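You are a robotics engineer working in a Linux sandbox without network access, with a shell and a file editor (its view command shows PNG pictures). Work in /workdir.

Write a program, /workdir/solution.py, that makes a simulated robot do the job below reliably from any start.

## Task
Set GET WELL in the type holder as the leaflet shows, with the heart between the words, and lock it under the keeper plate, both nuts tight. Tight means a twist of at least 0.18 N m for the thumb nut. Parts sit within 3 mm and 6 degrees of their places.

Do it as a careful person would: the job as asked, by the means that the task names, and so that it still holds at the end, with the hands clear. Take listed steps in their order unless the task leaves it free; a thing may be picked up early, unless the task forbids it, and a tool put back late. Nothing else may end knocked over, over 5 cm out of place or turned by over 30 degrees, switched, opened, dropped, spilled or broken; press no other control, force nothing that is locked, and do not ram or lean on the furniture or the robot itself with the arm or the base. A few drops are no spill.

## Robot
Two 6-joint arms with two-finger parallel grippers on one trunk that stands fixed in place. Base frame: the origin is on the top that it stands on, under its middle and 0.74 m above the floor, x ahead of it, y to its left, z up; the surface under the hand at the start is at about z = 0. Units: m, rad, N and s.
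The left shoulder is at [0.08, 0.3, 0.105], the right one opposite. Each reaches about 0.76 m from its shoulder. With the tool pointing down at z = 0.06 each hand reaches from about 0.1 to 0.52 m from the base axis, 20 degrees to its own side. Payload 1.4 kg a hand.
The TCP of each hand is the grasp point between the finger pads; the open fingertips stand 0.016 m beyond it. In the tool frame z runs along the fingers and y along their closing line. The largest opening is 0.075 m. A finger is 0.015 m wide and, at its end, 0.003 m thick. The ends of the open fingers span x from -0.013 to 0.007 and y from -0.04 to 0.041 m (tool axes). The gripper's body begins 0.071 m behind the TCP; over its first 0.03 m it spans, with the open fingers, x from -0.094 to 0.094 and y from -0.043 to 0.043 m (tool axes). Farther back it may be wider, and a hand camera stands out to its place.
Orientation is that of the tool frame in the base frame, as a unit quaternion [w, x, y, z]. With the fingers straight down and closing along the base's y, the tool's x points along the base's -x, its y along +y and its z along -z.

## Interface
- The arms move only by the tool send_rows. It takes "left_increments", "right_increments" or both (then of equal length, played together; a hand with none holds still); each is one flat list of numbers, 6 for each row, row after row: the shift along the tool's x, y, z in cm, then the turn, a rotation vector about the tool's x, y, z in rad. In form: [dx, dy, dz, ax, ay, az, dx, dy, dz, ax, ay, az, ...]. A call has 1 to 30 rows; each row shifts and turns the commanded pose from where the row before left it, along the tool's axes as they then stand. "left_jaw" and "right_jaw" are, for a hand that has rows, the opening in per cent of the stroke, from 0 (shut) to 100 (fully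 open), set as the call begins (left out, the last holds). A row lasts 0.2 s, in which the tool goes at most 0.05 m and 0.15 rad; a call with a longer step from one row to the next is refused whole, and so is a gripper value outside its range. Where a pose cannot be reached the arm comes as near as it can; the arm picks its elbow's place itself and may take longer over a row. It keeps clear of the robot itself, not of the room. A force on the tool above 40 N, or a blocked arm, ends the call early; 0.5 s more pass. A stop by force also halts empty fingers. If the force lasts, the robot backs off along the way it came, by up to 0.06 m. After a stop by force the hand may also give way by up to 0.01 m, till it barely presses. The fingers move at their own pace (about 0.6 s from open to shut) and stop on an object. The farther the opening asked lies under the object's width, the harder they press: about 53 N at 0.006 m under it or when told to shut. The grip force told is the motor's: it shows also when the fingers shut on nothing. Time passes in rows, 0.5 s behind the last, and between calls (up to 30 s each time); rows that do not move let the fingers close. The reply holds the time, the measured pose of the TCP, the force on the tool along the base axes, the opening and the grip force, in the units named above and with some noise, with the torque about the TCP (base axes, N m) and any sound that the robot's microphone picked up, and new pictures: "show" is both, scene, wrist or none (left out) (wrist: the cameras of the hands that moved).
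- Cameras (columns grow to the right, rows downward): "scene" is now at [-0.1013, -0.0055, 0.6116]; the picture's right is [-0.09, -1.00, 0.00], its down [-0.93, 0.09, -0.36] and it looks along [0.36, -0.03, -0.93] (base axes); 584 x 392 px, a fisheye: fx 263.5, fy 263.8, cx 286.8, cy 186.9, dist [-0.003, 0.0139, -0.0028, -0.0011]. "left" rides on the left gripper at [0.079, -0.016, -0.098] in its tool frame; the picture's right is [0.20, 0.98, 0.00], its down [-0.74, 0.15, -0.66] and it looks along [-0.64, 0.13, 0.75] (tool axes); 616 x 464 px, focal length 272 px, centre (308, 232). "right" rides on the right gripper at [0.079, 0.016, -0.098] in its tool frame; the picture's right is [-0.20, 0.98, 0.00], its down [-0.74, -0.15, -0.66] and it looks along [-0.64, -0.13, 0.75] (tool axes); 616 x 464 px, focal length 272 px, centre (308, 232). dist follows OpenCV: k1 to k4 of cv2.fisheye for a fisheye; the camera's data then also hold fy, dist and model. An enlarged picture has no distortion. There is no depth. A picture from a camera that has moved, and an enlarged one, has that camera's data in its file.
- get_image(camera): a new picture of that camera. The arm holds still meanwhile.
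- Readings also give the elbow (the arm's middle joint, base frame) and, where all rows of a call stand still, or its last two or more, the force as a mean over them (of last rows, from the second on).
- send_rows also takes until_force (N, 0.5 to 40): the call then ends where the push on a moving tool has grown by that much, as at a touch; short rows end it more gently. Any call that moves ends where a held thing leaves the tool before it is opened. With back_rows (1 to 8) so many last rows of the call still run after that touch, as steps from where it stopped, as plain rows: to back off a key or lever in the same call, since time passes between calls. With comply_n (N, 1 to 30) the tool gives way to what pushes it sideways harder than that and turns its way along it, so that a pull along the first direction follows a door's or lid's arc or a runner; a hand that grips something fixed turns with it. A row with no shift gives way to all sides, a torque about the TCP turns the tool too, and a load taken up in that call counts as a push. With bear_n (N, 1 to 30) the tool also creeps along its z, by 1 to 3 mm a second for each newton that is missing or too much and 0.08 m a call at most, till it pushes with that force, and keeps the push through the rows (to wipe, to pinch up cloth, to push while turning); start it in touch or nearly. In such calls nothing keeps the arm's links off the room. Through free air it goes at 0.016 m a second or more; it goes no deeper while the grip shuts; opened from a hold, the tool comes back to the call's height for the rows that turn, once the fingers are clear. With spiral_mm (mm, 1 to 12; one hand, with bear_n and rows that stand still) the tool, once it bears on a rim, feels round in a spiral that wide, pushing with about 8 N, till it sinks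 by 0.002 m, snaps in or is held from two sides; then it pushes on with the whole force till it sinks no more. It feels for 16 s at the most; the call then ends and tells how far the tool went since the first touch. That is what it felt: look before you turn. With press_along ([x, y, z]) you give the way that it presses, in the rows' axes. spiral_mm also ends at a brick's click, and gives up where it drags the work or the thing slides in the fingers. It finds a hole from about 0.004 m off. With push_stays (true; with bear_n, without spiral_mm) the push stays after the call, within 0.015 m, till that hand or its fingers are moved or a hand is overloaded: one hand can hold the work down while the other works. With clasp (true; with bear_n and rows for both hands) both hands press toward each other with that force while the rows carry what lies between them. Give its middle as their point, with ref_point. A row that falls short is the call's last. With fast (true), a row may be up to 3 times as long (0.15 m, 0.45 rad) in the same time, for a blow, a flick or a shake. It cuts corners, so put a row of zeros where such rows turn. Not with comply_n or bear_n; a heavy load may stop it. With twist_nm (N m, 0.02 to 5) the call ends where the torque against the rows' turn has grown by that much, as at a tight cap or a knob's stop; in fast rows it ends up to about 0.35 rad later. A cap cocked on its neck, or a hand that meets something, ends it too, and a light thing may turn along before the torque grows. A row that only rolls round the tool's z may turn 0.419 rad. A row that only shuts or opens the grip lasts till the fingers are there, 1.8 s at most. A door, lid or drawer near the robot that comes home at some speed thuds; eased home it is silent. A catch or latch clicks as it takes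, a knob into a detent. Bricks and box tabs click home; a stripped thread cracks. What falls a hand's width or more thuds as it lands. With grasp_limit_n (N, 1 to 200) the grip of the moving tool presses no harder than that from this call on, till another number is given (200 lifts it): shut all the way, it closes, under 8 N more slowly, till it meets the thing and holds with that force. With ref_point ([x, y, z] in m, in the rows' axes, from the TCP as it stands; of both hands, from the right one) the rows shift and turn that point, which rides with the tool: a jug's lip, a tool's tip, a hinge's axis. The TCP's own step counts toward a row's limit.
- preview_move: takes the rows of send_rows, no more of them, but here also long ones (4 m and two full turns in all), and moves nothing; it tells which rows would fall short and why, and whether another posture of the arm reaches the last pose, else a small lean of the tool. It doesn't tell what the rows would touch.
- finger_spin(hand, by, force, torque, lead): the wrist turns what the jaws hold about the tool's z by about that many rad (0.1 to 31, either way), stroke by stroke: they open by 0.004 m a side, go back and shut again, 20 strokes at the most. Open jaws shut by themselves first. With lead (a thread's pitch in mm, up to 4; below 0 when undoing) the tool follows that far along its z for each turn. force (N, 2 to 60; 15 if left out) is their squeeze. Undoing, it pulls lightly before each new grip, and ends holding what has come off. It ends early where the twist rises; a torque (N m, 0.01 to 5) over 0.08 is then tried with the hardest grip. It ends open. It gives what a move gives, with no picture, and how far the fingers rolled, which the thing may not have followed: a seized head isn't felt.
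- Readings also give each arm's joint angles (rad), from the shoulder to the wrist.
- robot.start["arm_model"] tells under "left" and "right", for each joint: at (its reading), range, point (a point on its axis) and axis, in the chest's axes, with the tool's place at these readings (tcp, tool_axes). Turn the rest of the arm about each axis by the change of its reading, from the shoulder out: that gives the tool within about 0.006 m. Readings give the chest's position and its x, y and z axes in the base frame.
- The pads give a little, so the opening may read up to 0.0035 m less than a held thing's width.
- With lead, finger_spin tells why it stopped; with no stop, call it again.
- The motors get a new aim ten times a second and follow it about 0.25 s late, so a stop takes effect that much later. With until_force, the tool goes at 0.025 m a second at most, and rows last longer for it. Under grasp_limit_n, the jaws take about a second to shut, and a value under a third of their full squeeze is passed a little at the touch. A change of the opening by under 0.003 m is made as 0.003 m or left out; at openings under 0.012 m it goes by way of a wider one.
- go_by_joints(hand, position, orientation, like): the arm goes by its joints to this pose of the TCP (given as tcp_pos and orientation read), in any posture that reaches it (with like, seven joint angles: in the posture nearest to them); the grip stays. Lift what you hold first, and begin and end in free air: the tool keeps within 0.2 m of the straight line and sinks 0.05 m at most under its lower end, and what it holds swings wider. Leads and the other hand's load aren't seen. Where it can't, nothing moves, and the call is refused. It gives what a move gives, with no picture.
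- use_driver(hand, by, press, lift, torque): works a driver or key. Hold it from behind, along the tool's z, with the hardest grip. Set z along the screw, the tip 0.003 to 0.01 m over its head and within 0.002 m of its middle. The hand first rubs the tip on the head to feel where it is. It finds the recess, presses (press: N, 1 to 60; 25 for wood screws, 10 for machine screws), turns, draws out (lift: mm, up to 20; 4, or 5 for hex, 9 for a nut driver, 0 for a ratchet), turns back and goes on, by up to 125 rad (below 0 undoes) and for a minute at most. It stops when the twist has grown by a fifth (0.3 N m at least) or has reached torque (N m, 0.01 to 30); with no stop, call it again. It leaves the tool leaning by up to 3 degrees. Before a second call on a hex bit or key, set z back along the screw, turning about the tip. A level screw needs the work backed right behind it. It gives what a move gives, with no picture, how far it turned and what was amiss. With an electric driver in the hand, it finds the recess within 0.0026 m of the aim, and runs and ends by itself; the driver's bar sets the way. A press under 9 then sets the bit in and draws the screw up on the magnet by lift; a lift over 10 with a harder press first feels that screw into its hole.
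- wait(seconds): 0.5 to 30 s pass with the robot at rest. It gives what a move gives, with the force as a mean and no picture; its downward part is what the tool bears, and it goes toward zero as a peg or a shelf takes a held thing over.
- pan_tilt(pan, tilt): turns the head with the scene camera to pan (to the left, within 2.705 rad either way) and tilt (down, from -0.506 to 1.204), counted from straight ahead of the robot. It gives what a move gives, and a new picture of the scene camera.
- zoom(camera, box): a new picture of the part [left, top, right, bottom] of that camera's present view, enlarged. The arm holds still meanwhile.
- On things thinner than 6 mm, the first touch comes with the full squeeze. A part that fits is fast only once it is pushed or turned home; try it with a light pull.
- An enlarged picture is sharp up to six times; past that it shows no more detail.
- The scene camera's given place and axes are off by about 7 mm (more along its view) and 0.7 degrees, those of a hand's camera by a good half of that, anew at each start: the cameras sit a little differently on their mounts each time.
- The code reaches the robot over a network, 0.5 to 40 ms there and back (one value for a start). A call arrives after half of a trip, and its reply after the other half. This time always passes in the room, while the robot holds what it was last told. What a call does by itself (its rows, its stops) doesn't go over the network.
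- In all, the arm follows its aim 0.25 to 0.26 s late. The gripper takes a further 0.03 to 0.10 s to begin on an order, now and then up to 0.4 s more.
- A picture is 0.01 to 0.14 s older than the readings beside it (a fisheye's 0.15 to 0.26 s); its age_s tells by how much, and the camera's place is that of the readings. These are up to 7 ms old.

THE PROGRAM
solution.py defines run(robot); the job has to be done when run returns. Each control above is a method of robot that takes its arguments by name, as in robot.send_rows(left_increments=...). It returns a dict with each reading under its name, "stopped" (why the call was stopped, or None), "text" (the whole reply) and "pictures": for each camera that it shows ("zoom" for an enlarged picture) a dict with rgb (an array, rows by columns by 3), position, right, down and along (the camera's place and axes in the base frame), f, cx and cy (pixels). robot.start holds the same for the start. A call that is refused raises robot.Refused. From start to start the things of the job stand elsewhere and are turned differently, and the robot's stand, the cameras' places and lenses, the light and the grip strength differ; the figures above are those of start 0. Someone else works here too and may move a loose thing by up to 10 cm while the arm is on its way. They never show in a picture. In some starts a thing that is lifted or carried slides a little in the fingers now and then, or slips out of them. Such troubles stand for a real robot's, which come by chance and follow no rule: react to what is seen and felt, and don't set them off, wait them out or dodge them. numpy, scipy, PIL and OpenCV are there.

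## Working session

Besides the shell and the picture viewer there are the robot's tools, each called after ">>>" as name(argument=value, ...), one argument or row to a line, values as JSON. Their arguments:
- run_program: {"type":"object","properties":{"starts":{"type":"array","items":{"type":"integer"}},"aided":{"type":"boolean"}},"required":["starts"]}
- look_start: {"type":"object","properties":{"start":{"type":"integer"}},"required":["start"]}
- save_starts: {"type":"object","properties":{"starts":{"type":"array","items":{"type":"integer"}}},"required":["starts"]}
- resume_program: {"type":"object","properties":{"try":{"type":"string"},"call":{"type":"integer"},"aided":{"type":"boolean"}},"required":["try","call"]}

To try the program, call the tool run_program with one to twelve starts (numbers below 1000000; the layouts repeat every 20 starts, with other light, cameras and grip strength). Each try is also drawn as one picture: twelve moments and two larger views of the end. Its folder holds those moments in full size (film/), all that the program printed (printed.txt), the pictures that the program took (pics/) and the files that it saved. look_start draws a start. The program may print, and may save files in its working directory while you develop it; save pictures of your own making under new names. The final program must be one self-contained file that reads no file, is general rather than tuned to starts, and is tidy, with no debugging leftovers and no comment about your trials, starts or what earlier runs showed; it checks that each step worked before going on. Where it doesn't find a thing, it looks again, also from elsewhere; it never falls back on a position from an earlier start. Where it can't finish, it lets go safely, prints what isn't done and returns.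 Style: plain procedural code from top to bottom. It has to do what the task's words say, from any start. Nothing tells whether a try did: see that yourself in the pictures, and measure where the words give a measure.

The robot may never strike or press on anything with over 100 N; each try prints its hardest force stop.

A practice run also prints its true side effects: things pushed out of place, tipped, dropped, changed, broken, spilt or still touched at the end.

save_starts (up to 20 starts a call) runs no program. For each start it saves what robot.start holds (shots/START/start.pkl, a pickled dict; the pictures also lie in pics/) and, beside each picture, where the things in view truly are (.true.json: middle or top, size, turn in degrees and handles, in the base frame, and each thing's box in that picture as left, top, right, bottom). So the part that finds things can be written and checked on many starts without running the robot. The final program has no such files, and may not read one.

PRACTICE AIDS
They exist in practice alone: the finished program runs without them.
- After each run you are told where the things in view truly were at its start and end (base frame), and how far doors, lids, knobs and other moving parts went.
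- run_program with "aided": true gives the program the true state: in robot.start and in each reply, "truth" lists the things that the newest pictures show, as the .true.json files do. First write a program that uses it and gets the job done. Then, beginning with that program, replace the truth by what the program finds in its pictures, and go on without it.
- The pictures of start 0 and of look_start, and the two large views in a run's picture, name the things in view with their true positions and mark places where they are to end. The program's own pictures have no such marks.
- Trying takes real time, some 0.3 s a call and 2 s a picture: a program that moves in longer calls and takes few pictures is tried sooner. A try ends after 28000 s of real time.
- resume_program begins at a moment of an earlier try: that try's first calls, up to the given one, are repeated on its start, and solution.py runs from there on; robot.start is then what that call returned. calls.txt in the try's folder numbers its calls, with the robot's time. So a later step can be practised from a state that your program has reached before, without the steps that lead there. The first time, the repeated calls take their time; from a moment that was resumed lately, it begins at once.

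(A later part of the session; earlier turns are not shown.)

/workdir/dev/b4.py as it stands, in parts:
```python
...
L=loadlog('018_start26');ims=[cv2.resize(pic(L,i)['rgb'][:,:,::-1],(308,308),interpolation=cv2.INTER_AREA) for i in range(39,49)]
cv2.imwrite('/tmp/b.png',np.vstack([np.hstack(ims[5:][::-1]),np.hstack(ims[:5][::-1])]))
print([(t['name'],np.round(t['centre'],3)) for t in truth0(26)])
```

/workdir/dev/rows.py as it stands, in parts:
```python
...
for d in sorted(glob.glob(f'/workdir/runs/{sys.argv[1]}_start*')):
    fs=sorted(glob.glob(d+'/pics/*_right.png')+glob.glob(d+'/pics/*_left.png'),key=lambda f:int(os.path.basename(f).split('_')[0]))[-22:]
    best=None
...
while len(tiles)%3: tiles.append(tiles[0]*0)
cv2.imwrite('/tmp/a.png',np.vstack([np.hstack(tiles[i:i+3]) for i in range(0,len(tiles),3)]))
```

>>> run_program(
  starts=[801,822,843,866,887,908,929,950,973,995,1017,1039],
)

```text
start 801: the program ran to its end; ended at 1601 s after 1082 calls; force stops 0; side effects: none; picture: runs/042_start801/film.png
truly, at the start (base frame, m): type holder middle [0.299, -0.138, 0.026], turned -94.0 degrees; letter g block middle [0.279, 0.192, 0.019], turned 57.0 degrees; letter e block middle [0.383, -0.474, 0.019], turned 2.0 degrees; letter t block middle [0.356, 0.19, 0.019], turned 147.0 degrees; heart block middle [0.237, -0.496, 0.019], turned -90.0 degrees; letter w block middle [0.484, -0.154, 0.019], turned 26.0 degrees; letter e block middle [0.449, 0.114, 0.019], turned 170.0 degrees; letter l block middle [0.443, -0.408, 0.019], turned 130.0 degrees; letter l block middle [0.206, 0.164, 0.019], turned 105.0 degrees; keeper plate middle [0.418, -0.145, 0.018], turned -94.0 degrees; thumb nut middle [0.405, 0.126, 0.015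], turned -94.0 degrees; thumb nut middle [0.372, -0.413, 0.015], turned -94.0 degrees; letter c block middle [0.301, -0.338, 0.019], turned -87.0 degrees; gingham middle [0.298, 0.414, 0.024], its own corners [[0.328, 0.511, 0.003], [0.226, 0.451, 0.001], [0.268, 0.474, 0.027], [0.417, 0.331, 0.001]], 22% lying open; plate rest middle [0.418, -0.145, 0.011], turned -94.0 degrees; project board middle [0.468, -0.148, 0.003], turned -94.0 degrees
truly, at the end (base frame, m): type holder middle [0.298, -0.137, 0.026], turned -94.0 degrees; letter g block middle [0.303, -0.069, 0.029], turned -94.0 degrees; letter e block middle [0.301, -0.088, 0.029], turned -94.0 degrees; letter t block middle [0.3, -0.108, 0.029], turned -94.0 degrees; heart block middle [0.299, -0.127, 0.029], turned -93.0 degrees; letter w block middle [0.297, -0.147, 0.029], turned -94.0 degrees; letter e block middle [0.297, -0.167, 0.029], turned -94.0 degrees; letter l block middle [0.295, -0.186, 0.029], turned -94.0 degrees; keeper plate middle [0.298, -0.137, 0.031], turned -94.0 degrees; thumb nut middle [0.305, -0.033, 0.043], turned -105.0 degrees; thumb nut middle [0.292, -0.241, 0.043], turned -71.0 degrees; gingham middle [0.298, 0.414, 0.024], its own corners [[0.328, 0.511, 0.003], [0.226, 0.451, 0.001], [0.268, 0.474, 0.027], [0.417, 0.331, 0.001]], 22% lying open; letter c block middle [0.301, -0.338, 0.019], turned -87.0 degrees
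Trying the W in pocket 5 again, as the right arm stopped: stopped in row 20 (right hand): the held thing left the tool; the commanded pose is now the measured one.
Trying the W in pocket 5 again, as the right arm stopped: stopped in row 5 (right hand): the held thing left the tool; the commanded pose is now the measured one.
GET WELL is set, with the heart between the words, and both nuts are tight.

start 822: the program ran to its end; ended at 1990 s after 1428 calls; force stops 0; side effects: none; picture: runs/042_start822/film.png
truly, at the start (base frame, m): type holder middle [0.31, -0.066, 0.026], turned -84.0 degrees; letter g block middle [0.163, 0.115, 0.013], turned -104.0 degrees; letter e block middle [0.162, -0.291, 0.013], turned 30.0 degrees; letter t block middle [0.285, 0.286, 0.019], turned 159.0 degrees; heart block middle [0.302, -0.433, 0.019], turned -85.0 degrees; letter w block middle [0.521, 0.003, 0.019], turned 20.0 degrees; letter e block middle [0.214, 0.174, 0.019], turned -61.0 degrees; letter l block middle [0.275, -0.373, 0.019], turned -105.0 degrees; letter l block middle [0.381, 0.261, 0.019], turned 166.0 degrees; keeper plate middle [0.425, -0.08, 0.018], turned -90.0 degrees; thumb nut middle [0.395, 0.19, 0.015], turned -90.0 degrees; thumb nut middle [0.395, -0.35, 0.015], turned -90.0 degrees; letter c block middle [0.32, -0.28, 0.019], turned -83.0 degrees; letter f block middle [0.32, 0.12, 0.019], turned -90.0 degrees; gingham middle [0.298, 0.464, 0.024], its own corners [[0.328, 0.561, 0.003], [0.226, 0.501, 0.001], [0.268, 0.524, 0.027], [0.417, 0.381, 0.001]], 22% lying open; plate rest middle [0.425, -0.08, 0.011], turned -90.0 degrees
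truly, at the end (base frame, m): type holder middle [0.31, -0.065, 0.026], turned -84.0 degrees; letter g block middle [0.303, 0.003, 0.029], turned -84.0 degrees; letter e block middle [0.313, -0.095, 0.029], turned -84.0 degrees; letter t block middle [0.307, -0.036, 0.029], turned -84.0 degrees; heart block middle [0.309, -0.056, 0.029], turned -84.0 degrees; letter w block middle [0.311, -0.075, 0.029], turned -85.0 degrees; letter e block middle [0.304, -0.016, 0.029], turned -84.0 degrees; letter l block middle [0.315, -0.114, 0.029], turned -84.0 degrees; letter l block middle [0.317, -0.133, 0.029], turned -84.0 degrees; keeper plate middle [0.31, -0.066, 0.031], turned -84.0 degrees; thumb nut middle [0.299, 0.038, 0.043], turned 46.0 degrees; thumb nut middle [0.321, -0.169, 0.043], turned 94.0 degrees; gingham middle [0.298, 0.464, 0.024], its own corners [[0.328, 0.561, 0.003], [0.226, 0.501, 0.001], [0.268, 0.524, 0.027], [0.417, 0.381, 0.001]], 22% lying open; letter c block middle [0.32, -0.28, 0.019], turned -83.0 degrees; letter f block middle [0.327, 0.124, 0.019], turned -90.0 degrees
Trying the heart in pocket 4 again, as the block does not find its place.
Trying the L in pocket 8 again, as the left arm stopped: stopped in row 3 (left hand): the held thing left the tool; the commanded pose is now the measured one.
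Trying the L in pocket 8 again, as the left arm stopped: stopped in row 5 (left hand): the held thing left the tool; the commanded pose is now the measured one.
Trying the L in pocket 8 again, as the left arm stopped: stopped in row 16 (left hand): the held thing left the tool; the commanded pose is now the measured one.
Trying the left nut again, as something is in the way of the left hand.
GET WELL is set, with the heart between the words, and both nuts are tight.

start 843: the program ran to its end; ended at 1717 s after 1148 calls; force stops 0; side effects: none; picture: runs/042_start843/film.png
truly, at the start (base frame, m): type holder middle [0.305, -0.13, 0.026], turned -90.0 degrees; letter g block middle [0.457, 0.071, 0.019], turned -130.0 degrees; letter e block middle [0.162, -0.464, 0.013], turned -8.0 degrees; letter t block middle [0.423, 0.211, 0.019], turned -117.0 degrees; letter w block middle [0.473, -0.32, 0.019], turned -117.0 degrees; letter e block middle [0.363, 0.093, 0.019], turned -1.0 degrees; letter l block middle [0.471, -0.393, 0.019], turned 176.0 degrees; letter l block middle [0.242, 0.057, 0.019], turned -67.0 degrees; keeper plate middle [0.425, -0.13, 0.018], turned -90.0 degrees; thumb nut middle [0.395, 0.14, 0.015], turned -90.0 degrees; thumb nut middle [0.395, -0.4, 0.015], turned -90.0 degrees; letter c block middle [0.32, -0.33, 0.019], turned -83.0 degrees; gingham middle [0.298, 0.414, 0.024], its own corners [[0.328, 0.511, 0.003], [0.226, 0.451, 0.001], [0.268, 0.474, 0.027], [0.417, 0.331, 0.001]], 22% lying open; plate rest middle [0.425, -0.13, 0.011], turned -90.0 degrees; project board middle [0.475, -0.13, 0.003], turned -90.0 degrees; letter f block middle [0.32, 0.07, 0.019], turned -90.0 degrees
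truly, at the end (base frame, m): type holder middle [0.305, -0.13, 0.026], turned -90.0 degrees; letter g block middle [0.305, -0.061, 0.029], turned -90.0 degrees; letter t block middle [0.305, -0.101, 0.029], turned -90.0 degrees; heart block middle [0.305, -0.12, 0.029], turned -90.0 degrees; letter e block middle [0.305, -0.081, 0.029], turned -90.0 degrees; keeper plate middle [0.305, -0.13, 0.031], turned -90.0 degrees; thumb nut middle [0.305, -0.026, 0.043], turned -113.0 degrees; thumb nut middle [0.305, -0.234, 0.043], turned 116.0 degrees; gingham middle [0.298, 0.414, 0.024], its own corners [[0.328, 0.511, 0.003], [0.226, 0.451, 0.001], [0.268, 0.474, 0.027], [0.417, 0.331, 0.001]], 22% lying open; letter c block middle [0.32, -0.33, 0.019], turned -83.0 degrees
Trying the E in pocket 6 again, as the right arm stopped: stopped in row 20 (right hand): the held thing left the tool; the commanded pose is now the measured one.
Trying the L in pocket 7 again, as the right arm stopped: stopped in row 5 (right hand): the held thing left the tool; the commanded pose is now the measured one.
Trying the L in pocket 8 again, as the right arm stopped: stopped in row 10 (right hand): the held thing left the tool; the commanded pose is now the measured one.
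Trying the L in pocket 8 again, as the right arm stopped: stopped in row 10 (right hand): the held thing left the tool; the commanded pose is now the measured one.
GET WELL is set, with the heart between the words, and both nuts are tight.

start 866: the program ran to its end; ended at 1129 s after 720 calls; force stops 0; side effects: none; picture: runs/042_start866/film.png
truly, at the start (base frame, m): type holder middle [0.294, -0.201, 0.026], turned 103.0 degrees; letter g block middle [0.124, 0.055, 0.013], turned 87.0 degrees; letter t block middle [0.201, 0.103, 0.019], turned 128.0 degrees; letter w block middle [0.486, -0.212, 0.019], turned 83.0 degrees; letter e block middle [0.311, 0.028, 0.019], turned -165.0 degrees; letter l block middle [0.269, -0.568, 0.019], turned 56.0 degrees; letter l block middle [0.367, 0.113, 0.019], turned -138.0 degrees; keeper plate middle [0.425, -0.23, 0.018], turned -90.0 degrees; thumb nut middle [0.395, 0.04, 0.015], turned -90.0 degrees; thumb nut middle [0.395, -0.5, 0.015], turned -90.0 degrees; plate rest middle [0.425, -0.23, 0.011], turned -90.0 degrees; gingham middle [0.298, 0.314, 0.024], its own corners [[0.328, 0.411, 0.003], [0.226, 0.351, 0.001], [0.268, 0.374, 0.027], [0.417, 0.231, 0.001]], 22% lying open; project board middle [0.475, -0.23, 0.003], turned -90.0 degrees; letter c block middle [0.32, -0.43, 0.019], turned -83.0 degrees; leaflet middle [0.656, -0.23, 0.139], turned -90.0 degrees; letter f block middle [0.32, -0.03, 0.019], turned -90.0 degrees
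truly, at the end (base frame, m): type holder middle [0.294, -0.201, 0.026], turned 103.0 degrees; letter g block middle [0.309, -0.268, 0.029], turned 102.0 degrees; letter e block middle [0.305, -0.249, 0.029], turned 102.0 degrees; letter t block middle [0.3, -0.23, 0.029], turned 103.0 degrees; heart block middle [0.296, -0.211, 0.029], turned 102.0 degrees; letter w block middle [0.292, -0.191, 0.029], turned 102.0 degrees; letter e block middle [0.287, -0.172, 0.029], turned 103.0 degrees; letter l block middle [0.279, -0.134, 0.029], turned 103.0 degrees; letter l block middle [0.283, -0.153, 0.029], turned 102.0 degrees; keeper plate middle [0.294, -0.201, 0.031], turned -77.0 degrees; thumb nut middle [0.271, -0.099, 0.043], turned -73.0 degrees; thumb nut middle [0.316, -0.302, 0.043], turned -89.0 degrees; letter c block middle [0.32, -0.43, 0.019], turned -83.0 degrees; gingham middle [0.298, 0.314, 0.024], its own corners [[0.328, 0.411, 0.003], [0.226, 0.351, 0.001], [0.268, 0.374, 0.027], [0.417, 0.231, 0.001]], 22% lying open; plate rest middle [0.425, -0.23, 0.011], turned -90.0 degrees
GET WELL is set, with the heart between the words, and both nuts are tight.

start 887: the program ran to its end; ended at 1525 s after 988 calls; force stops 0; side effects: none; picture: runs/042_start887/film.png
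truly, at the start (base frame, m): type holder middle [0.302, -0.135, 0.026], turned -91.0 degrees; letter g block middle [0.196, 0.183, 0.019], turned -62.0 degrees; letter e block middle [0.351, -0.498, 0.019], turned -171.0 degrees; letter t block middle [0.251, 0.181, 0.019], turned -80.0 degrees; heart block middle [0.467, -0.42, 0.019], turned -83.0 degrees; letter w block middle [0.502, -0.348, 0.019], turned -86.0 degrees; letter e block middle [0.224, 0.079, 0.019], turned 58.0 degrees; letter l block middle [0.317, 0.214, 0.019], turned 150.0 degrees; keeper plate middle [0.422, -0.136, 0.018], turned -91.0 degrees; thumb nut middle [0.376, 0.151, 0.015], turned 41.0 degrees; thumb nut middle [0.38, -0.39, 0.015], turned -47.0 degrees; letter c block middle [0.314, -0.335, 0.019], turned -84.0 degrees; gingham middle [0.298, 0.414, 0.024], its own corners [[0.328, 0.511, 0.003], [0.226, 0.451, 0.001], [0.268, 0.474, 0.027], [0.417, 0.331, 0.001]], 22% lying open; plate rest middle [0.422, -0.136, 0.011], turned -91.0 degrees; project board middle [0.472, -0.137, 0.003], turned -91.0 degrees; letter f block middle [0.32, 0.065, 0.019], turned -91.0 degrees
truly, at the end (base frame, m): type holder middle [0.302, -0.135, 0.026], turned -91.0 degrees; letter g block middle [0.303, -0.066, 0.029], turned -92.0 degrees; letter t block middle [0.302, -0.105, 0.029], turned -91.0 degrees; heart block middle [0.302, -0.125, 0.029], turned -91.0 degrees; letter e block middle [0.303, -0.086, 0.029], turned -91.0 degrees; keeper plate middle [0.302, -0.135, 0.031], turned -91.0 degrees; thumb nut middle [0.304, -0.031, 0.043], turned 78.0 degrees; thumb nut middle [0.3, -0.239, 0.043], turned -22.0 degrees; gingham middle [0.298, 0.414, 0.024], its own corners [[0.328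, 0.511, 0.003], [0.226, 0.451, 0.001], [0.268, 0.474, 0.027], [0.417, 0.331, 0.001]], 22% lying open; letter c block middle [0.314, -0.335, 0.019], turned -84.0 degrees
Trying the E in pocket 2 again, as the right arm stopped: stopped in row 5 (right hand): the held thing left the tool; the commanded pose is now the measured one.
Trying the T in pocket 3 again, as the right arm stopped: stopped in row 7 (right hand): the held thing left the tool; the commanded pose is now the measured one.
Trying the W in pocket 5 again, as the right arm stopped: stopped in row 5 (right hand): the held thing left the tool; the commanded pose is now the measured one.
Trying the W in pocket 5 again, as the right arm stopped: out of reach.
GET WELL is set, with the heart between the words, and both nuts are tight.

start 908: the program ran to its end; ended at 1641 s after 1027 calls; force stops 0; side effects: none; picture: runs/042_start908/film.png
truly, at the start (base frame, m): type holder middle [0.309, -0.176, 0.026], turned -97.0 degrees; letter g block middle [0.194, 0.214, 0.019], turned 112.0 degrees; letter e block middle [0.358, -0.463, 0.019], turned -79.0 degrees; letter t block middle [0.143, 0.051, 0.013], turned -54.0 degrees; letter w block middle [0.5, -0.338, 0.019], turned -147.0 degrees; letter e block middle [0.168, 0.142, 0.008], turned -30.0 degrees; letter l block middle [0.324, 0.023, 0.019], turned -86.0 degrees; keeper plate middle [0.425, -0.13, 0.018], turned -90.0 degrees; thumb nut middle [0.395, 0.14, 0.015], turned -90.0 degrees; thumb nut middle [0.395, -0.4, 0.015], turned -90.0 degrees; letter c block middle [0.32, -0.33, 0.019], turned -83.0 degrees; gingham middle [0.298, 0.414, 0.024], its own corners [[0.328, 0.511, 0.003], [0.226, 0.451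, 0.001], [0.268, 0.474, 0.027], [0.417, 0.331, 0.001]], 22% lying open; plate rest middle [0.425, -0.13, 0.011], turned -90.0 degrees; project board middle [0.475, -0.13, 0.003], turned -90.0 degrees; letter f block middle [0.32, 0.07, 0.019], turned -90.0 degrees; leaflet middle [0.656, -0.13, 0.139], turned -90.0 degrees
truly, at the end (base frame, m): type holder middle [0.309, -0.176, 0.026], turned -97.0 degrees; letter g block middle [0.316, -0.107, 0.029], turned -97.0 degrees; letter e block middle [0.314, -0.127, 0.029], turned -97.0 degrees; letter t block middle [0.312, -0.146, 0.029], turned -97.0 degrees; heart block middle [0.31, -0.166, 0.029], turned -97.0 degrees; letter w block middle [0.308, -0.185, 0.029], turned -97.0 degrees; letter e block middle [0.305, -0.205, 0.029], turned -97.0 degrees; letter l block middle [0.303, -0.224, 0.029], turned -97.0 degrees; letter l block middle [0.301, -0.244, 0.029], turned -97.0 degrees; keeper plate middle [0.308, -0.175, 0.031], turned -97.0 degrees; thumb nut middle [0.321, -0.072, 0.043], turned 10.0 degrees; thumb nut middle [0.297, -0.279, 0.043], turned -79.0 degrees; gingham middle [0.298, 0.414, 0.024], its own corners [[0.328, 0.511, 0.003], [0.226, 0.451, 0.001], [0.268, 0.474, 0.027], [0.417, 0.331, 0.001]], 22% lying open; letter c block middle [0.32, -0.33, 0.019], turned -83.0 degrees
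GET WELL is set, with the heart between the words, and both nuts are tight.

start 929: the program ran to its end; ended at 1349 s after 843 calls; force stops 0; side effects: none; picture: runs/042_start929/film.png
truly, at the start (base frame, m): type holder middle [0.299, -0.056, 0.026], turned 93.0 degrees; letter g block middle [0.481, 0.188, 0.019], turned 9.0 degrees; letter e block middle [0.248, -0.341, 0.019], turned -53.0 degrees; letter t block middle [0.24, 0.308, 0.019], turned -27.0 degrees; heart block middle [0.192, -0.298, 0.019], turned -71.0 degrees; letter w block middle [0.498, -0.102, 0.019], turned 81.0 degrees; letter e block middle [0.195, 0.241, 0.019], turned -35.0 degrees; letter l block middle [0.284, -0.395, 0.019], turned 168.0 degrees; letter l block middle [0.395, 0.288, 0.019], turned -37.0 degrees; keeper plate middle [0.408, -0.037, 0.018], turned -90.0 degrees; thumb nut middle [0.379, 0.233, 0.015], turned -90.0 degrees; thumb nut middle [0.39, -0.316, 0.015], turned -114.0 degrees; letter c block middle [0.303, -0.237, 0.019], turned -83.0 degrees; letter f block middle [0.304, 0.163, 0.019], turned -90.0 degrees; gingham middle [0.298, 0.514, 0.024], its own corners [[0.328, 0.611, 0.003], [0.226, 0.551, 0.001], [0.268, 0.574, 0.027], [0.417, 0.431, 0.001]], 22% lying open; plate rest middle [0.408, -0.037, 0.011], turned -90.0 degrees
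truly, at the end (base frame, m): type holder middle [0.299, -0.056, 0.026], turned 93.0 degrees; letter g block middle [0.303, -0.124, 0.029], turned 93.0 degrees; letter e block middle [0.302, -0.105, 0.029], turned 93.0 degrees; letter t block middle [0.301, -0.085, 0.029], turned 93.0 degrees; heart block middle [0.3, -0.066, 0.029], turned 93.0 degrees; letter w block middle [0.298, -0.046, 0.029], turned 93.0 degrees; letter e block middle [0.297, -0.027, 0.029], turned 93.0 degrees; letter l block middle [0.295, 0.013, 0.029], turned 93.0 degrees; letter l block middle [0.296, -0.007, 0.029], turned 93.0 degrees; keeper plate middle [0.299, -0.055, 0.031], turned -86.0 degrees; thumb nut middle [0.293, 0.048, 0.043], turned -75.0 degrees; thumb nut middle [0.305, -0.16, 0.043], turned -75.0 degrees; gingham middle [0.298, 0.514, 0.024], its own corners [[0.328, 0.611, 0.003], [0.226, 0.551, 0.001], [0.268, 0.574, 0.027], [0.417, 0.431, 0.001]], 22% lying open; letter c block middle [0.303, -0.237, 0.019], turned -83.0 degrees; letter f block middle [0.304, 0.163, 0.019], turned -90.0 degrees
GET WELL is set, with the heart between the words, and both nuts are tight.

start 950: the program ran to its end; ended at 1778 s after 1122 calls; force stops 0; side effects: none; picture: runs/042_start950/film.png
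truly, at the start (base frame, m): type holder middle [0.236, -0.177, 0.026], turned -82.0 degrees; letter g block middle [0.166, 0.108, 0.019], turned -9.0 degrees; letter e block middle [0.283, -0.428, 0.019], turned -84.0 degrees; letter t block middle [0.124, 0.146, 0.017], turned -71.0 degrees; letter w block middle [0.469, -0.13, 0.019], turned 120.0 degrees; letter e block middle [0.413, 0.184, 0.019], turned 46.0 degrees; letter l block middle [0.343, -0.469, 0.019], turned 159.0 degrees; letter l block middle [0.312, 0.187, 0.019], turned -64.0 degrees; keeper plate middle [0.373, -0.141, 0.018], turned -89.0 degrees; thumb nut middle [0.337, 0.128, 0.015], turned -89.0 degrees; thumb nut middle [0.349, -0.411, 0.015], turned -89.0 degrees; letter c block middle [0.273, -0.343, 0.019], turned -82.0 degrees; plate rest middle [0.373, -0.141, 0.011], turned -89.0 degrees; project board middle [0.423, -0.14, 0.003], turned -89.0 degrees; gingham middle [0.248, 0.414, 0.024], its own corners [[0.278, 0.511, 0.003], [0.176, 0.451, 0.001], [0.218, 0.474, 0.027], [0.367, 0.331, 0.001]], 22% lying open; leaflet middle [0.604, -0.136, 0.139], turned -89.0 degrees
truly, at the end (base frame, m): type holder middle [0.236, -0.177, 0.026], turned -82.0 degrees; letter g block middle [0.226, -0.109, 0.029], turned -82.0 degrees; letter e block middle [0.229, -0.128, 0.029], turned -82.0 degrees; letter t block middle [0.232, -0.148, 0.029], turned -82.0 degrees; heart block middle [0.234, -0.167, 0.029], turned -82.0 degrees; letter w block middle [0.237, -0.187, 0.029], turned -82.0 degrees; letter e block middle [0.239, -0.206, 0.029], turned -82.0 degrees; letter l block middle [0.243, -0.225, 0.029], turned -82.0 degrees; letter l block middle [0.245, -0.245, 0.029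], turned -82.0 degrees; keeper plate middle [0.235, -0.177, 0.031], turned -82.0 degrees; thumb nut middle [0.221, -0.074, 0.043], turned -29.0 degrees; thumb nut middle [0.25, -0.28, 0.043], turned -69.0 degrees; gingham middle [0.248, 0.414, 0.024], its own corners [[0.278, 0.511, 0.003], [0.176, 0.451, 0.001], [0.218, 0.474, 0.027], [0.367, 0.331, 0.001]], 22% lying open; letter c block middle [0.273, -0.343, 0.019], turned -82.0 degrees
Trying the heart in pocket 4 again, as the right arm stopped: stopped in row 5 (right hand): the held thing left the tool; the commanded pose is now the measured one.
Trying the E in pocket 6 again, as the left arm stopped: stopped in row 12 (left hand): the held thing left the tool; the commanded pose is now the measured one.
Trying the L in pocket 8 again, as the left arm stopped: stopped in row 8 (left hand): the held thing left the tool; the commanded pose is now the measured one.
Trying the left nut again, as something is in the way of the right hand.
GET WELL is set, with the heart between the words, and both nuts are tight.

start 973: the program ran to its end; ended at 1234 s after 792 calls; force stops 0; side effects: none; picture: runs/042_start973/film.png
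truly, at the start (base frame, m): type holder middle [0.305, -0.08, 0.026], turned -90.0 degrees; letter g block middle [0.199, 0.191, 0.019], turned 29.0 degrees; letter t block middle [0.212, 0.144, 0.019], turned -96.0 degrees; heart block middle [0.228, -0.353, 0.019], turned 128.0 degrees; letter w block middle [0.466, -0.234, 0.019], turned -89.0 degrees; letter e block middle [0.399, 0.249, 0.019], turned -18.0 degrees; letter l block middle [0.165, -0.279, 0.013], turned -122.0 degrees; letter l block middle [0.315, 0.248, 0.019], turned 160.0 degrees; keeper plate middle [0.425, -0.08, 0.018], turned -90.0 degrees; thumb nut middle [0.395, 0.19, 0.015], turned -90.0 degrees; thumb nut middle [0.395, -0.35, 0.015], turned -90.0 degrees; letter c block middle [0.32, -0.28, 0.019], turned -83.0 degrees; letter f block middle [0.32, 0.12, 0.019], turned -90.0 degrees; gingham middle [0.298, 0.464, 0.024], its own corners [[0.328, 0.561, 0.003], [0.226, 0.501, 0.001], [0.268, 0.524, 0.027], [0.417, 0.381, 0.001]], 22% lying open; plate rest middle [0.425, -0.08, 0.011], turned -90.0 degrees; project board middle [0.475, -0.08, 0.003], turned -90.0 degrees
truly, at the end (base frame, m): type holder middle [0.305, -0.08, 0.026], turned -90.0 degrees; letter g block middle [0.305, -0.012, 0.029], turned -90.0 degrees; letter e block middle [0.304, -0.109, 0.029], turned -90.0 degrees; letter t block middle [0.305, -0.051, 0.029], turned -90.0 degrees; heart block middle [0.305, -0.07, 0.029], turned -90.0 degrees; letter w block middle [0.304, -0.09, 0.029], turned -90.0 degrees; letter e block middle [0.305, -0.031, 0.029], turned -90.0 degrees; letter l block middle [0.304, -0.129, 0.029], turned -90.0 degrees; letter l block middle [0.305, -0.149, 0.029], turned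 -90.0 degrees; keeper plate middle [0.304, -0.08, 0.031], turned -90.0 degrees; thumb nut middle [0.305, 0.024, 0.043], turned 45.0 degrees; thumb nut middle [0.304, -0.184, 0.043], turned -90.0 degrees; gingham middle [0.298, 0.464, 0.024], its own corners [[0.328, 0.561, 0.003], [0.226, 0.501, 0.001], [0.268, 0.524, 0.027], [0.417, 0.381, 0.001]], 22% lying open; letter c block middle [0.32, -0.28, 0.019], turned -83.0 degrees; letter f block middle [0.32, 0.12, 0.019], turned -90.0 degrees
GET WELL is set, with the heart between the words, and both nuts are tight.

start 995: the program ran to its end; ended at 1424 s after 934 calls; force stops 0; side effects: none; picture: runs/042_start995/film.png
truly, at the start (base frame, m): type holder middle [0.287, -0.131, 0.026], turned -90.0 degrees; letter g block middle [0.186, 0.07, 0.019], turned 78.0 degrees; letter e block middle [0.195, -0.335, 0.019], turned 65.0 degrees; letter t block middle [0.188, 0.212, 0.019], turned -27.0 degrees; heart block middle [0.365, -0.468, 0.019], turned 139.0 degrees; letter w block middle [0.5, -0.228, 0.019], turned 57.0 degrees; letter e block middle [0.191, 0.163, 0.019], turned -159.0 degrees; letter l block middle [0.413, -0.461, 0.019], turned -34.0 degrees; letter l block middle [0.438, 0.079, 0.019], turned -95.0 degrees; keeper plate middle [0.407, -0.132, 0.018], turned -90.0 degrees; thumb nut middle [0.379, 0.138, 0.015], turned -90.0 degrees; thumb nut middle [0.394, -0.409, 0.015], turned -69.0 degrees; letter c block middle [0.3, -0.331, 0.019], turned -83.0 degrees; gingham middle [0.298, 0.414, 0.024], its own corners [[0.328, 0.511, 0.003], [0.226, 0.451, 0.001], [0.268, 0.474, 0.027], [0.417, 0.331, 0.001]], 22% lying open; plate rest middle [0.407, -0.132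, 0.011], turned -90.0 degrees; project board middle [0.457, -0.132, 0.003], turned -90.0 degrees
truly, at the end (base frame, m): type holder middle [0.286, -0.13, 0.026], turned -91.0 degrees; letter g block middle [0.287, -0.062, 0.029], turned -90.0 degrees; letter e block middle [0.286, -0.16, 0.029], turned -91.0 degrees; letter t block middle [0.287, -0.101, 0.029], turned -90.0 degrees; heart block middle [0.286, -0.121, 0.029], turned -90.0 degrees; letter w block middle [0.286, -0.14, 0.029], turned -90.0 degrees; letter e block middle [0.287, -0.081, 0.029], turned -91.0 degrees; letter l block middle [0.285, -0.199, 0.029], turned -91.0 degrees; letter l block middle [0.286, -0.18, 0.029], turned -91.0 degrees; keeper plate middle [0.286, -0.131, 0.031], turned -90.0 degrees; thumb nut middle [0.287, -0.026, 0.043], turned 33.0 degrees; thumb nut middle [0.285, -0.234, 0.043], turned -45.0 degrees; gingham middle [0.298, 0.414, 0.024], its own corners [[0.328, 0.511, 0.003], [0.226, 0.451, 0.001], [0.268, 0.474, 0.027], [0.417, 0.331, 0.001]], 22% lying open; letter c block middle [0.3, -0.331, 0.019], turned -83.0 degrees
GET WELL is set, with the heart between the words, and both nuts are tight.

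start 1017: the program ran to its end; ended at 1495 s after 1005 calls; force stops 0; side effects: none; picture: runs/042_start1017/film.png
truly, at the start (base frame, m): type holder middle [0.305, -0.13, 0.026], turned -90.0 degrees; letter g block middle [0.248, 0.057, 0.019], turned 63.0 degrees; letter t block middle [0.124, 0.147, 0.013], turned -57.0 degrees; letter w block middle [0.451, -0.345, 0.019], turned -148.0 degrees; letter e block middle [0.45, 0.09, 0.019], turned -61.0 degrees; letter l block middle [0.278, -0.382, 0.019], turned -15.0 degrees; letter l block middle [0.125, 0.084, 0.013], turned 105.0 degrees; keeper plate middle [0.425, -0.13, 0.018], turned -90.0 degrees; thumb nut middle [0.377, 0.135, 0.015], turned 167.0 degrees; thumb nut middle [0.395, -0.4, 0.015], turned -90.0 degrees; letter c block middle [0.32, -0.33, 0.019], turned -83.0 degrees; gingham middle [0.298, 0.414, 0.024], its own corners [[0.328, 0.511, 0.003], [0.226, 0.451, 0.001], [0.268, 0.474, 0.027], [0.417, 0.331, 0.001]], 22% lying open; plate rest middle [0.425, -0.13, 0.011], turned -90.0 degrees; project board middle [0.475, -0.13, 0.003], turned -90.0 degrees; letter f block middle [0.32, 0.07, 0.019], turned -90.0 degrees; leaflet middle [0.656, -0.13, 0.139], turned -90.0 degrees
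truly, at the end (base frame, m): type holder middle [0.305, -0.13, 0.026], turned -90.0 degrees; letter g block middle [0.305, -0.061, 0.029], turned -90.0 degrees; letter e block middle [0.304, -0.159, 0.029], turned -91.0 degrees; letter t block middle [0.304, -0.1, 0.029], turned -90.0 degrees; heart block middle [0.305, -0.12, 0.029], turned -90.0 degrees; letter w block middle [0.304, -0.139, 0.029], turned -90.0 degrees; letter e block middle [0.304, -0.08, 0.029], turned -90.0 degrees; letter l block middle [0.304, -0.178, 0.029], turned -90.0 degrees; keeper plate middle [0.305, -0.129, 0.031], turned -90.0 degrees; thumb nut middle [0.305, -0.026, 0.043], turned -174.0 degrees; thumb nut middle [0.304, -0.234, 0.043], turned -66.0 degrees; gingham middle [0.298, 0.414, 0.024], its own corners [[0.328, 0.511, 0.003], [0.226, 0.451, 0.001], [0.268, 0.474, 0.027], [0.417, 0.331, 0.001]], 22% lying open; letter c block middle [0.32, -0.33, 0.019], turned -83.0 degrees
Trying the L in pocket 7 again, as the right arm stopped: stopped in row 16 (right hand): the held thing left the tool; the commanded pose is now the measured one.
Trying the left nut again, as something is in the way of the right hand.
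GET WELL is set, with the heart between the words, and both nuts are tight.

start 1039: the program ran to its end; ended at 1792 s after 1195 calls; force stops 0; side effects: none; picture: runs/042_start1039/film.png
truly, at the start (base frame, m): type holder middle [0.305, -0.13, 0.026], turned -90.0 degrees; letter g block middle [0.293, 0.176, 0.019], turned -169.0 degrees; letter e block middle [0.422, -0.471, 0.019], turned -93.0 degrees; letter t block middle [0.495, 0.093, 0.019], turned 111.0 degrees; letter w block middle [0.456, -0.319, 0.019], turned 7.0 degrees; letter e block middle [0.451, 0.219, 0.019], turned 26.0 degrees; letter l block middle [0.298, -0.411, 0.019], turned 27.0 degrees; letter l block middle [0.386, 0.207, 0.019], turned -174.0 degrees; keeper plate middle [0.425, -0.13, 0.018], turned -90.0 degrees; thumb nut middle [0.395, 0.14, 0.015], turned -90.0 degrees; thumb nut middle [0.395, -0.4, 0.015], turned -90.0 degrees; letter c block middle [0.32, -0.33, 0.019], turned -83.0 degrees; gingham middle [0.298, 0.414, 0.024], its own corners [[0.328, 0.511, 0.003], [0.226, 0.451, 0.001], [0.268, 0.474, 0.027], [0.417, 0.331, 0.001]], 22% lying open; plate rest middle [0.425, -0.13, 0.011], turned -90.0 degrees; project board middle [0.475, -0.13, 0.003], turned -90.0 degrees; letter f block middle [0.32, 0.07, 0.019], turned -90.0 degrees
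truly, at the end (base frame, m): type holder middle [0.305, -0.129, 0.026], turned -90.0 degrees; letter g block middle [0.305, -0.061, 0.029], turned -90.0 degrees; letter e block middle [0.305, -0.159, 0.029], turned -90.0 degrees; letter t block middle [0.305, -0.1, 0.029], turned -90.0 degrees; heart block middle [0.305, -0.119, 0.029], turned -90.0 degrees; letter w block middle [0.305, -0.139, 0.029], turned -90.0 degrees; letter e block middle [0.305, -0.081, 0.029], turned -90.0 degrees; letter l block middle [0.305, -0.178, 0.029], turned -90.0 degrees; letter l block middle [0.305, -0.198, 0.029], turned -90.0 degrees; keeper plate middle [0.305, -0.13, 0.031], turned -90.0 degrees; thumb nut middle [0.305, -0.025, 0.043], turned 36.0 degrees; thumb nut middle [0.305, -0.233, 0.043], turned -99.0 degrees; gingham middle [0.298, 0.414, 0.024], its own corners [[0.328, 0.511, 0.003], [0.226, 0.451, 0.001], [0.268, 0.474, 0.027], [0.417, 0.331, 0.001]], 22% lying open; letter c block middle [0.32, -0.33, 0.019], turned -83.0 degrees
Trying the G in pocket 1 again, as the right arm stopped: stopped in row 6 (right hand): the held thing left the tool; the commanded pose is now the measured one.
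Trying the heart in pocket 4 again, as the right arm stopped: stopped in row 7 (right hand): the held thing left the tool; the commanded pose is now the measured one.
Trying the heart in pocket 4 again, as the right arm stopped: stopped in row 16 (right hand): the held thing left the tool; the commanded pose is now the measured one.
Trying the heart in pocket 4 again, as the right arm stopped: stopped in row 5 (right hand): the held thing left the tool; the commanded pose is now the measured one.
GET WELL is set, with the heart between the words, and both nuts are tight.
```

```bash
cd /workdir; cmp solution.py runs/042_start801/solution.py && echo same; python - <<'E'
import glob,cv2,numpy as np,os
tiles=[]
for s in (801,843,887,1017):
    d=f'runs/042_start{s}'
    fs=sorted(glob.glob(d+'/pics/*_right.png')+glob.glob(d+'/pics/*_left.png'),key=lambda f:int(os.path.basename(f).split('_')[0]))[-60:]
    r=[]
    for f in fs:
        im=cv2.imread(f);h=cv2.cvtColor(im,cv2.COLOR_BGR2HSV)
        blue=((h[...,0]>100)&(h[...,0]<125)&(h[...,1]>110)&(h[...,2]>30)).astype(np.uint8)
        near=cv2.dilate(blue,np.ones((19,19),np.uint8))>0
        m=((h[...,0]>14)&(h[...,0]<32)&(h[...,1]>100)&(h[...,2]>50)&near)
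        col=m[:,250:370]
        r.append((col.any(1).sum() if blue[:,250:370].sum()>2500 else 0,f,im))
    for _,f,im in (max(r[:35],key=lambda x:x[0]),max(r[35:],key=lambda x:x[0])):
        tiles.append(cv2.putText(cv2.resize(np.clip(im[:340,150:470]*1.3,0,255).astype(np.uint8),(352,374)),f'{s} '+os.path.basename(f),(5,18),0,.6,(0,0,255),2))
cv2.imwrite('/tmp/a.png',np.vstack([np.hstack(tiles[i:i+4]) for i in range(0,8,4)]))
tiles=[]
for d in sorted(glob.glob('runs/042_start*')):
    im=cv2.imread(sorted(glob.glob(d+'/film/*'))[-1]);h,w=im.shape[:2]
    c=im[int(h*.28):int(h*.53),int(w*.33):int(w*.80)]
    tiles.append(cv2.putText(cv2.resize(np.clip(c*1.3,0,255).astype(np.uint8),(480,160),interpolation=cv2.INTER_CUBIC),d.split('start')[1],(5,18),0,.6,(0,0,255),2))
cv2.imwrite('/tmp/b.png',np.vstack([np.hstack(tiles[i:i+3]) for i in range(0,12,3)]))
E
for d in runs/042_start*; do echo $d drops $(grep -c "left the tool\|has left the fingers" $d/printed.txt) other $(grep "Trying" $d/printed.txt | grep -vc "left the tool\|has left the fingers"); done
```

```text
same
runs/042_start1017 drops 1 other 1
runs/042_start1039 drops 4 other 0
runs/042_start801 drops 2 other 0
runs/042_start822 drops 3 other 2
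runs/042_start843 drops 4 other 0
runs/042_start866 drops 0 other 0
runs/042_start887 drops 3 other 1
runs/042_start908 drops 0 other 0
runs/042_start929 drops 0 other 0
runs/042_start950 drops 3 other 1
runs/042_start973 drops 0 other 0
runs/042_start995 drops 0 other 0
```

View /tmp/a.png

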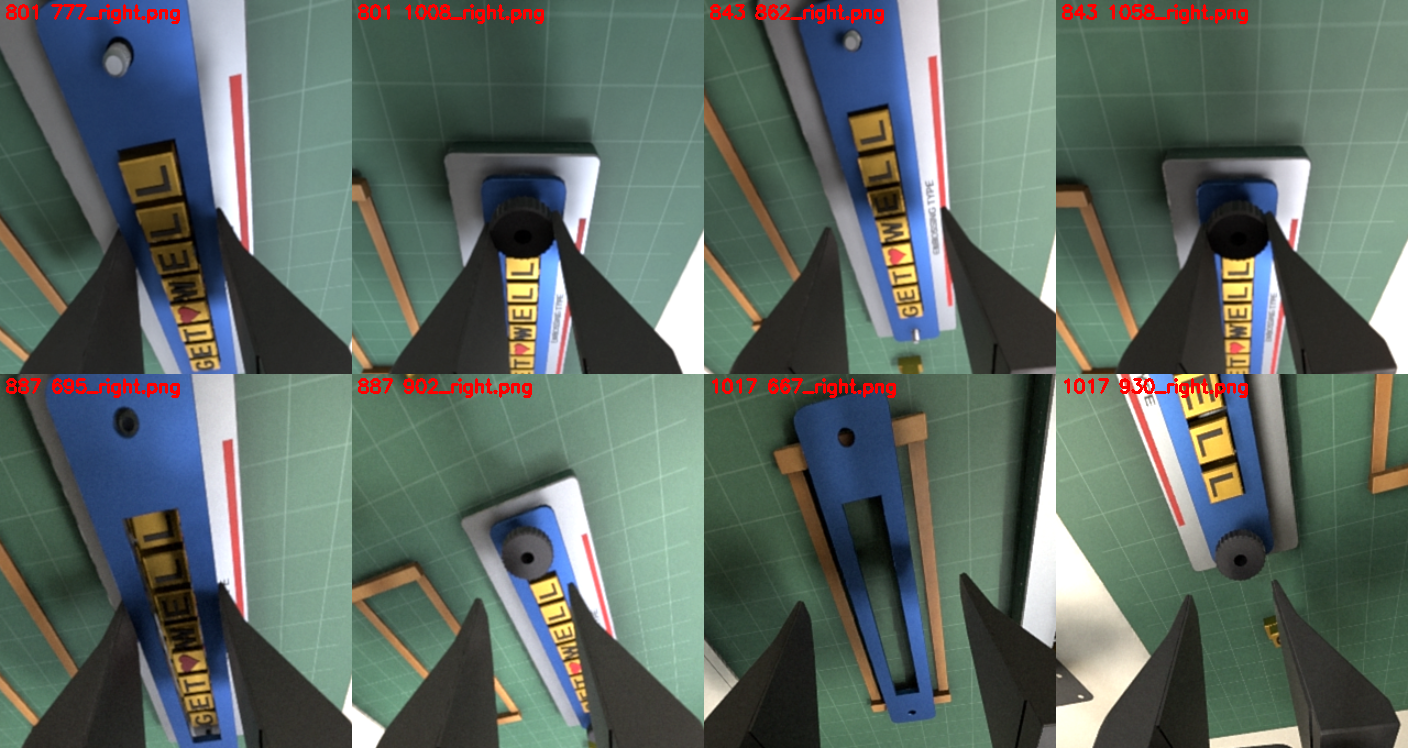

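View /tmp/b.png

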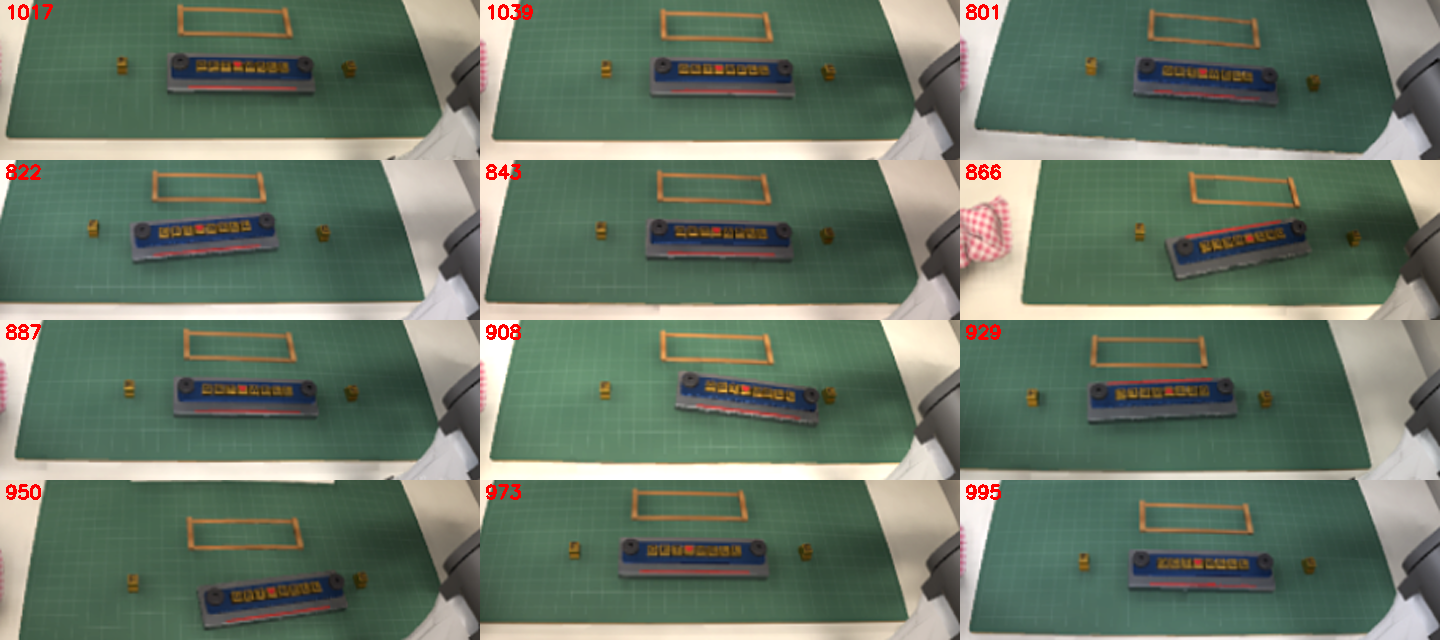

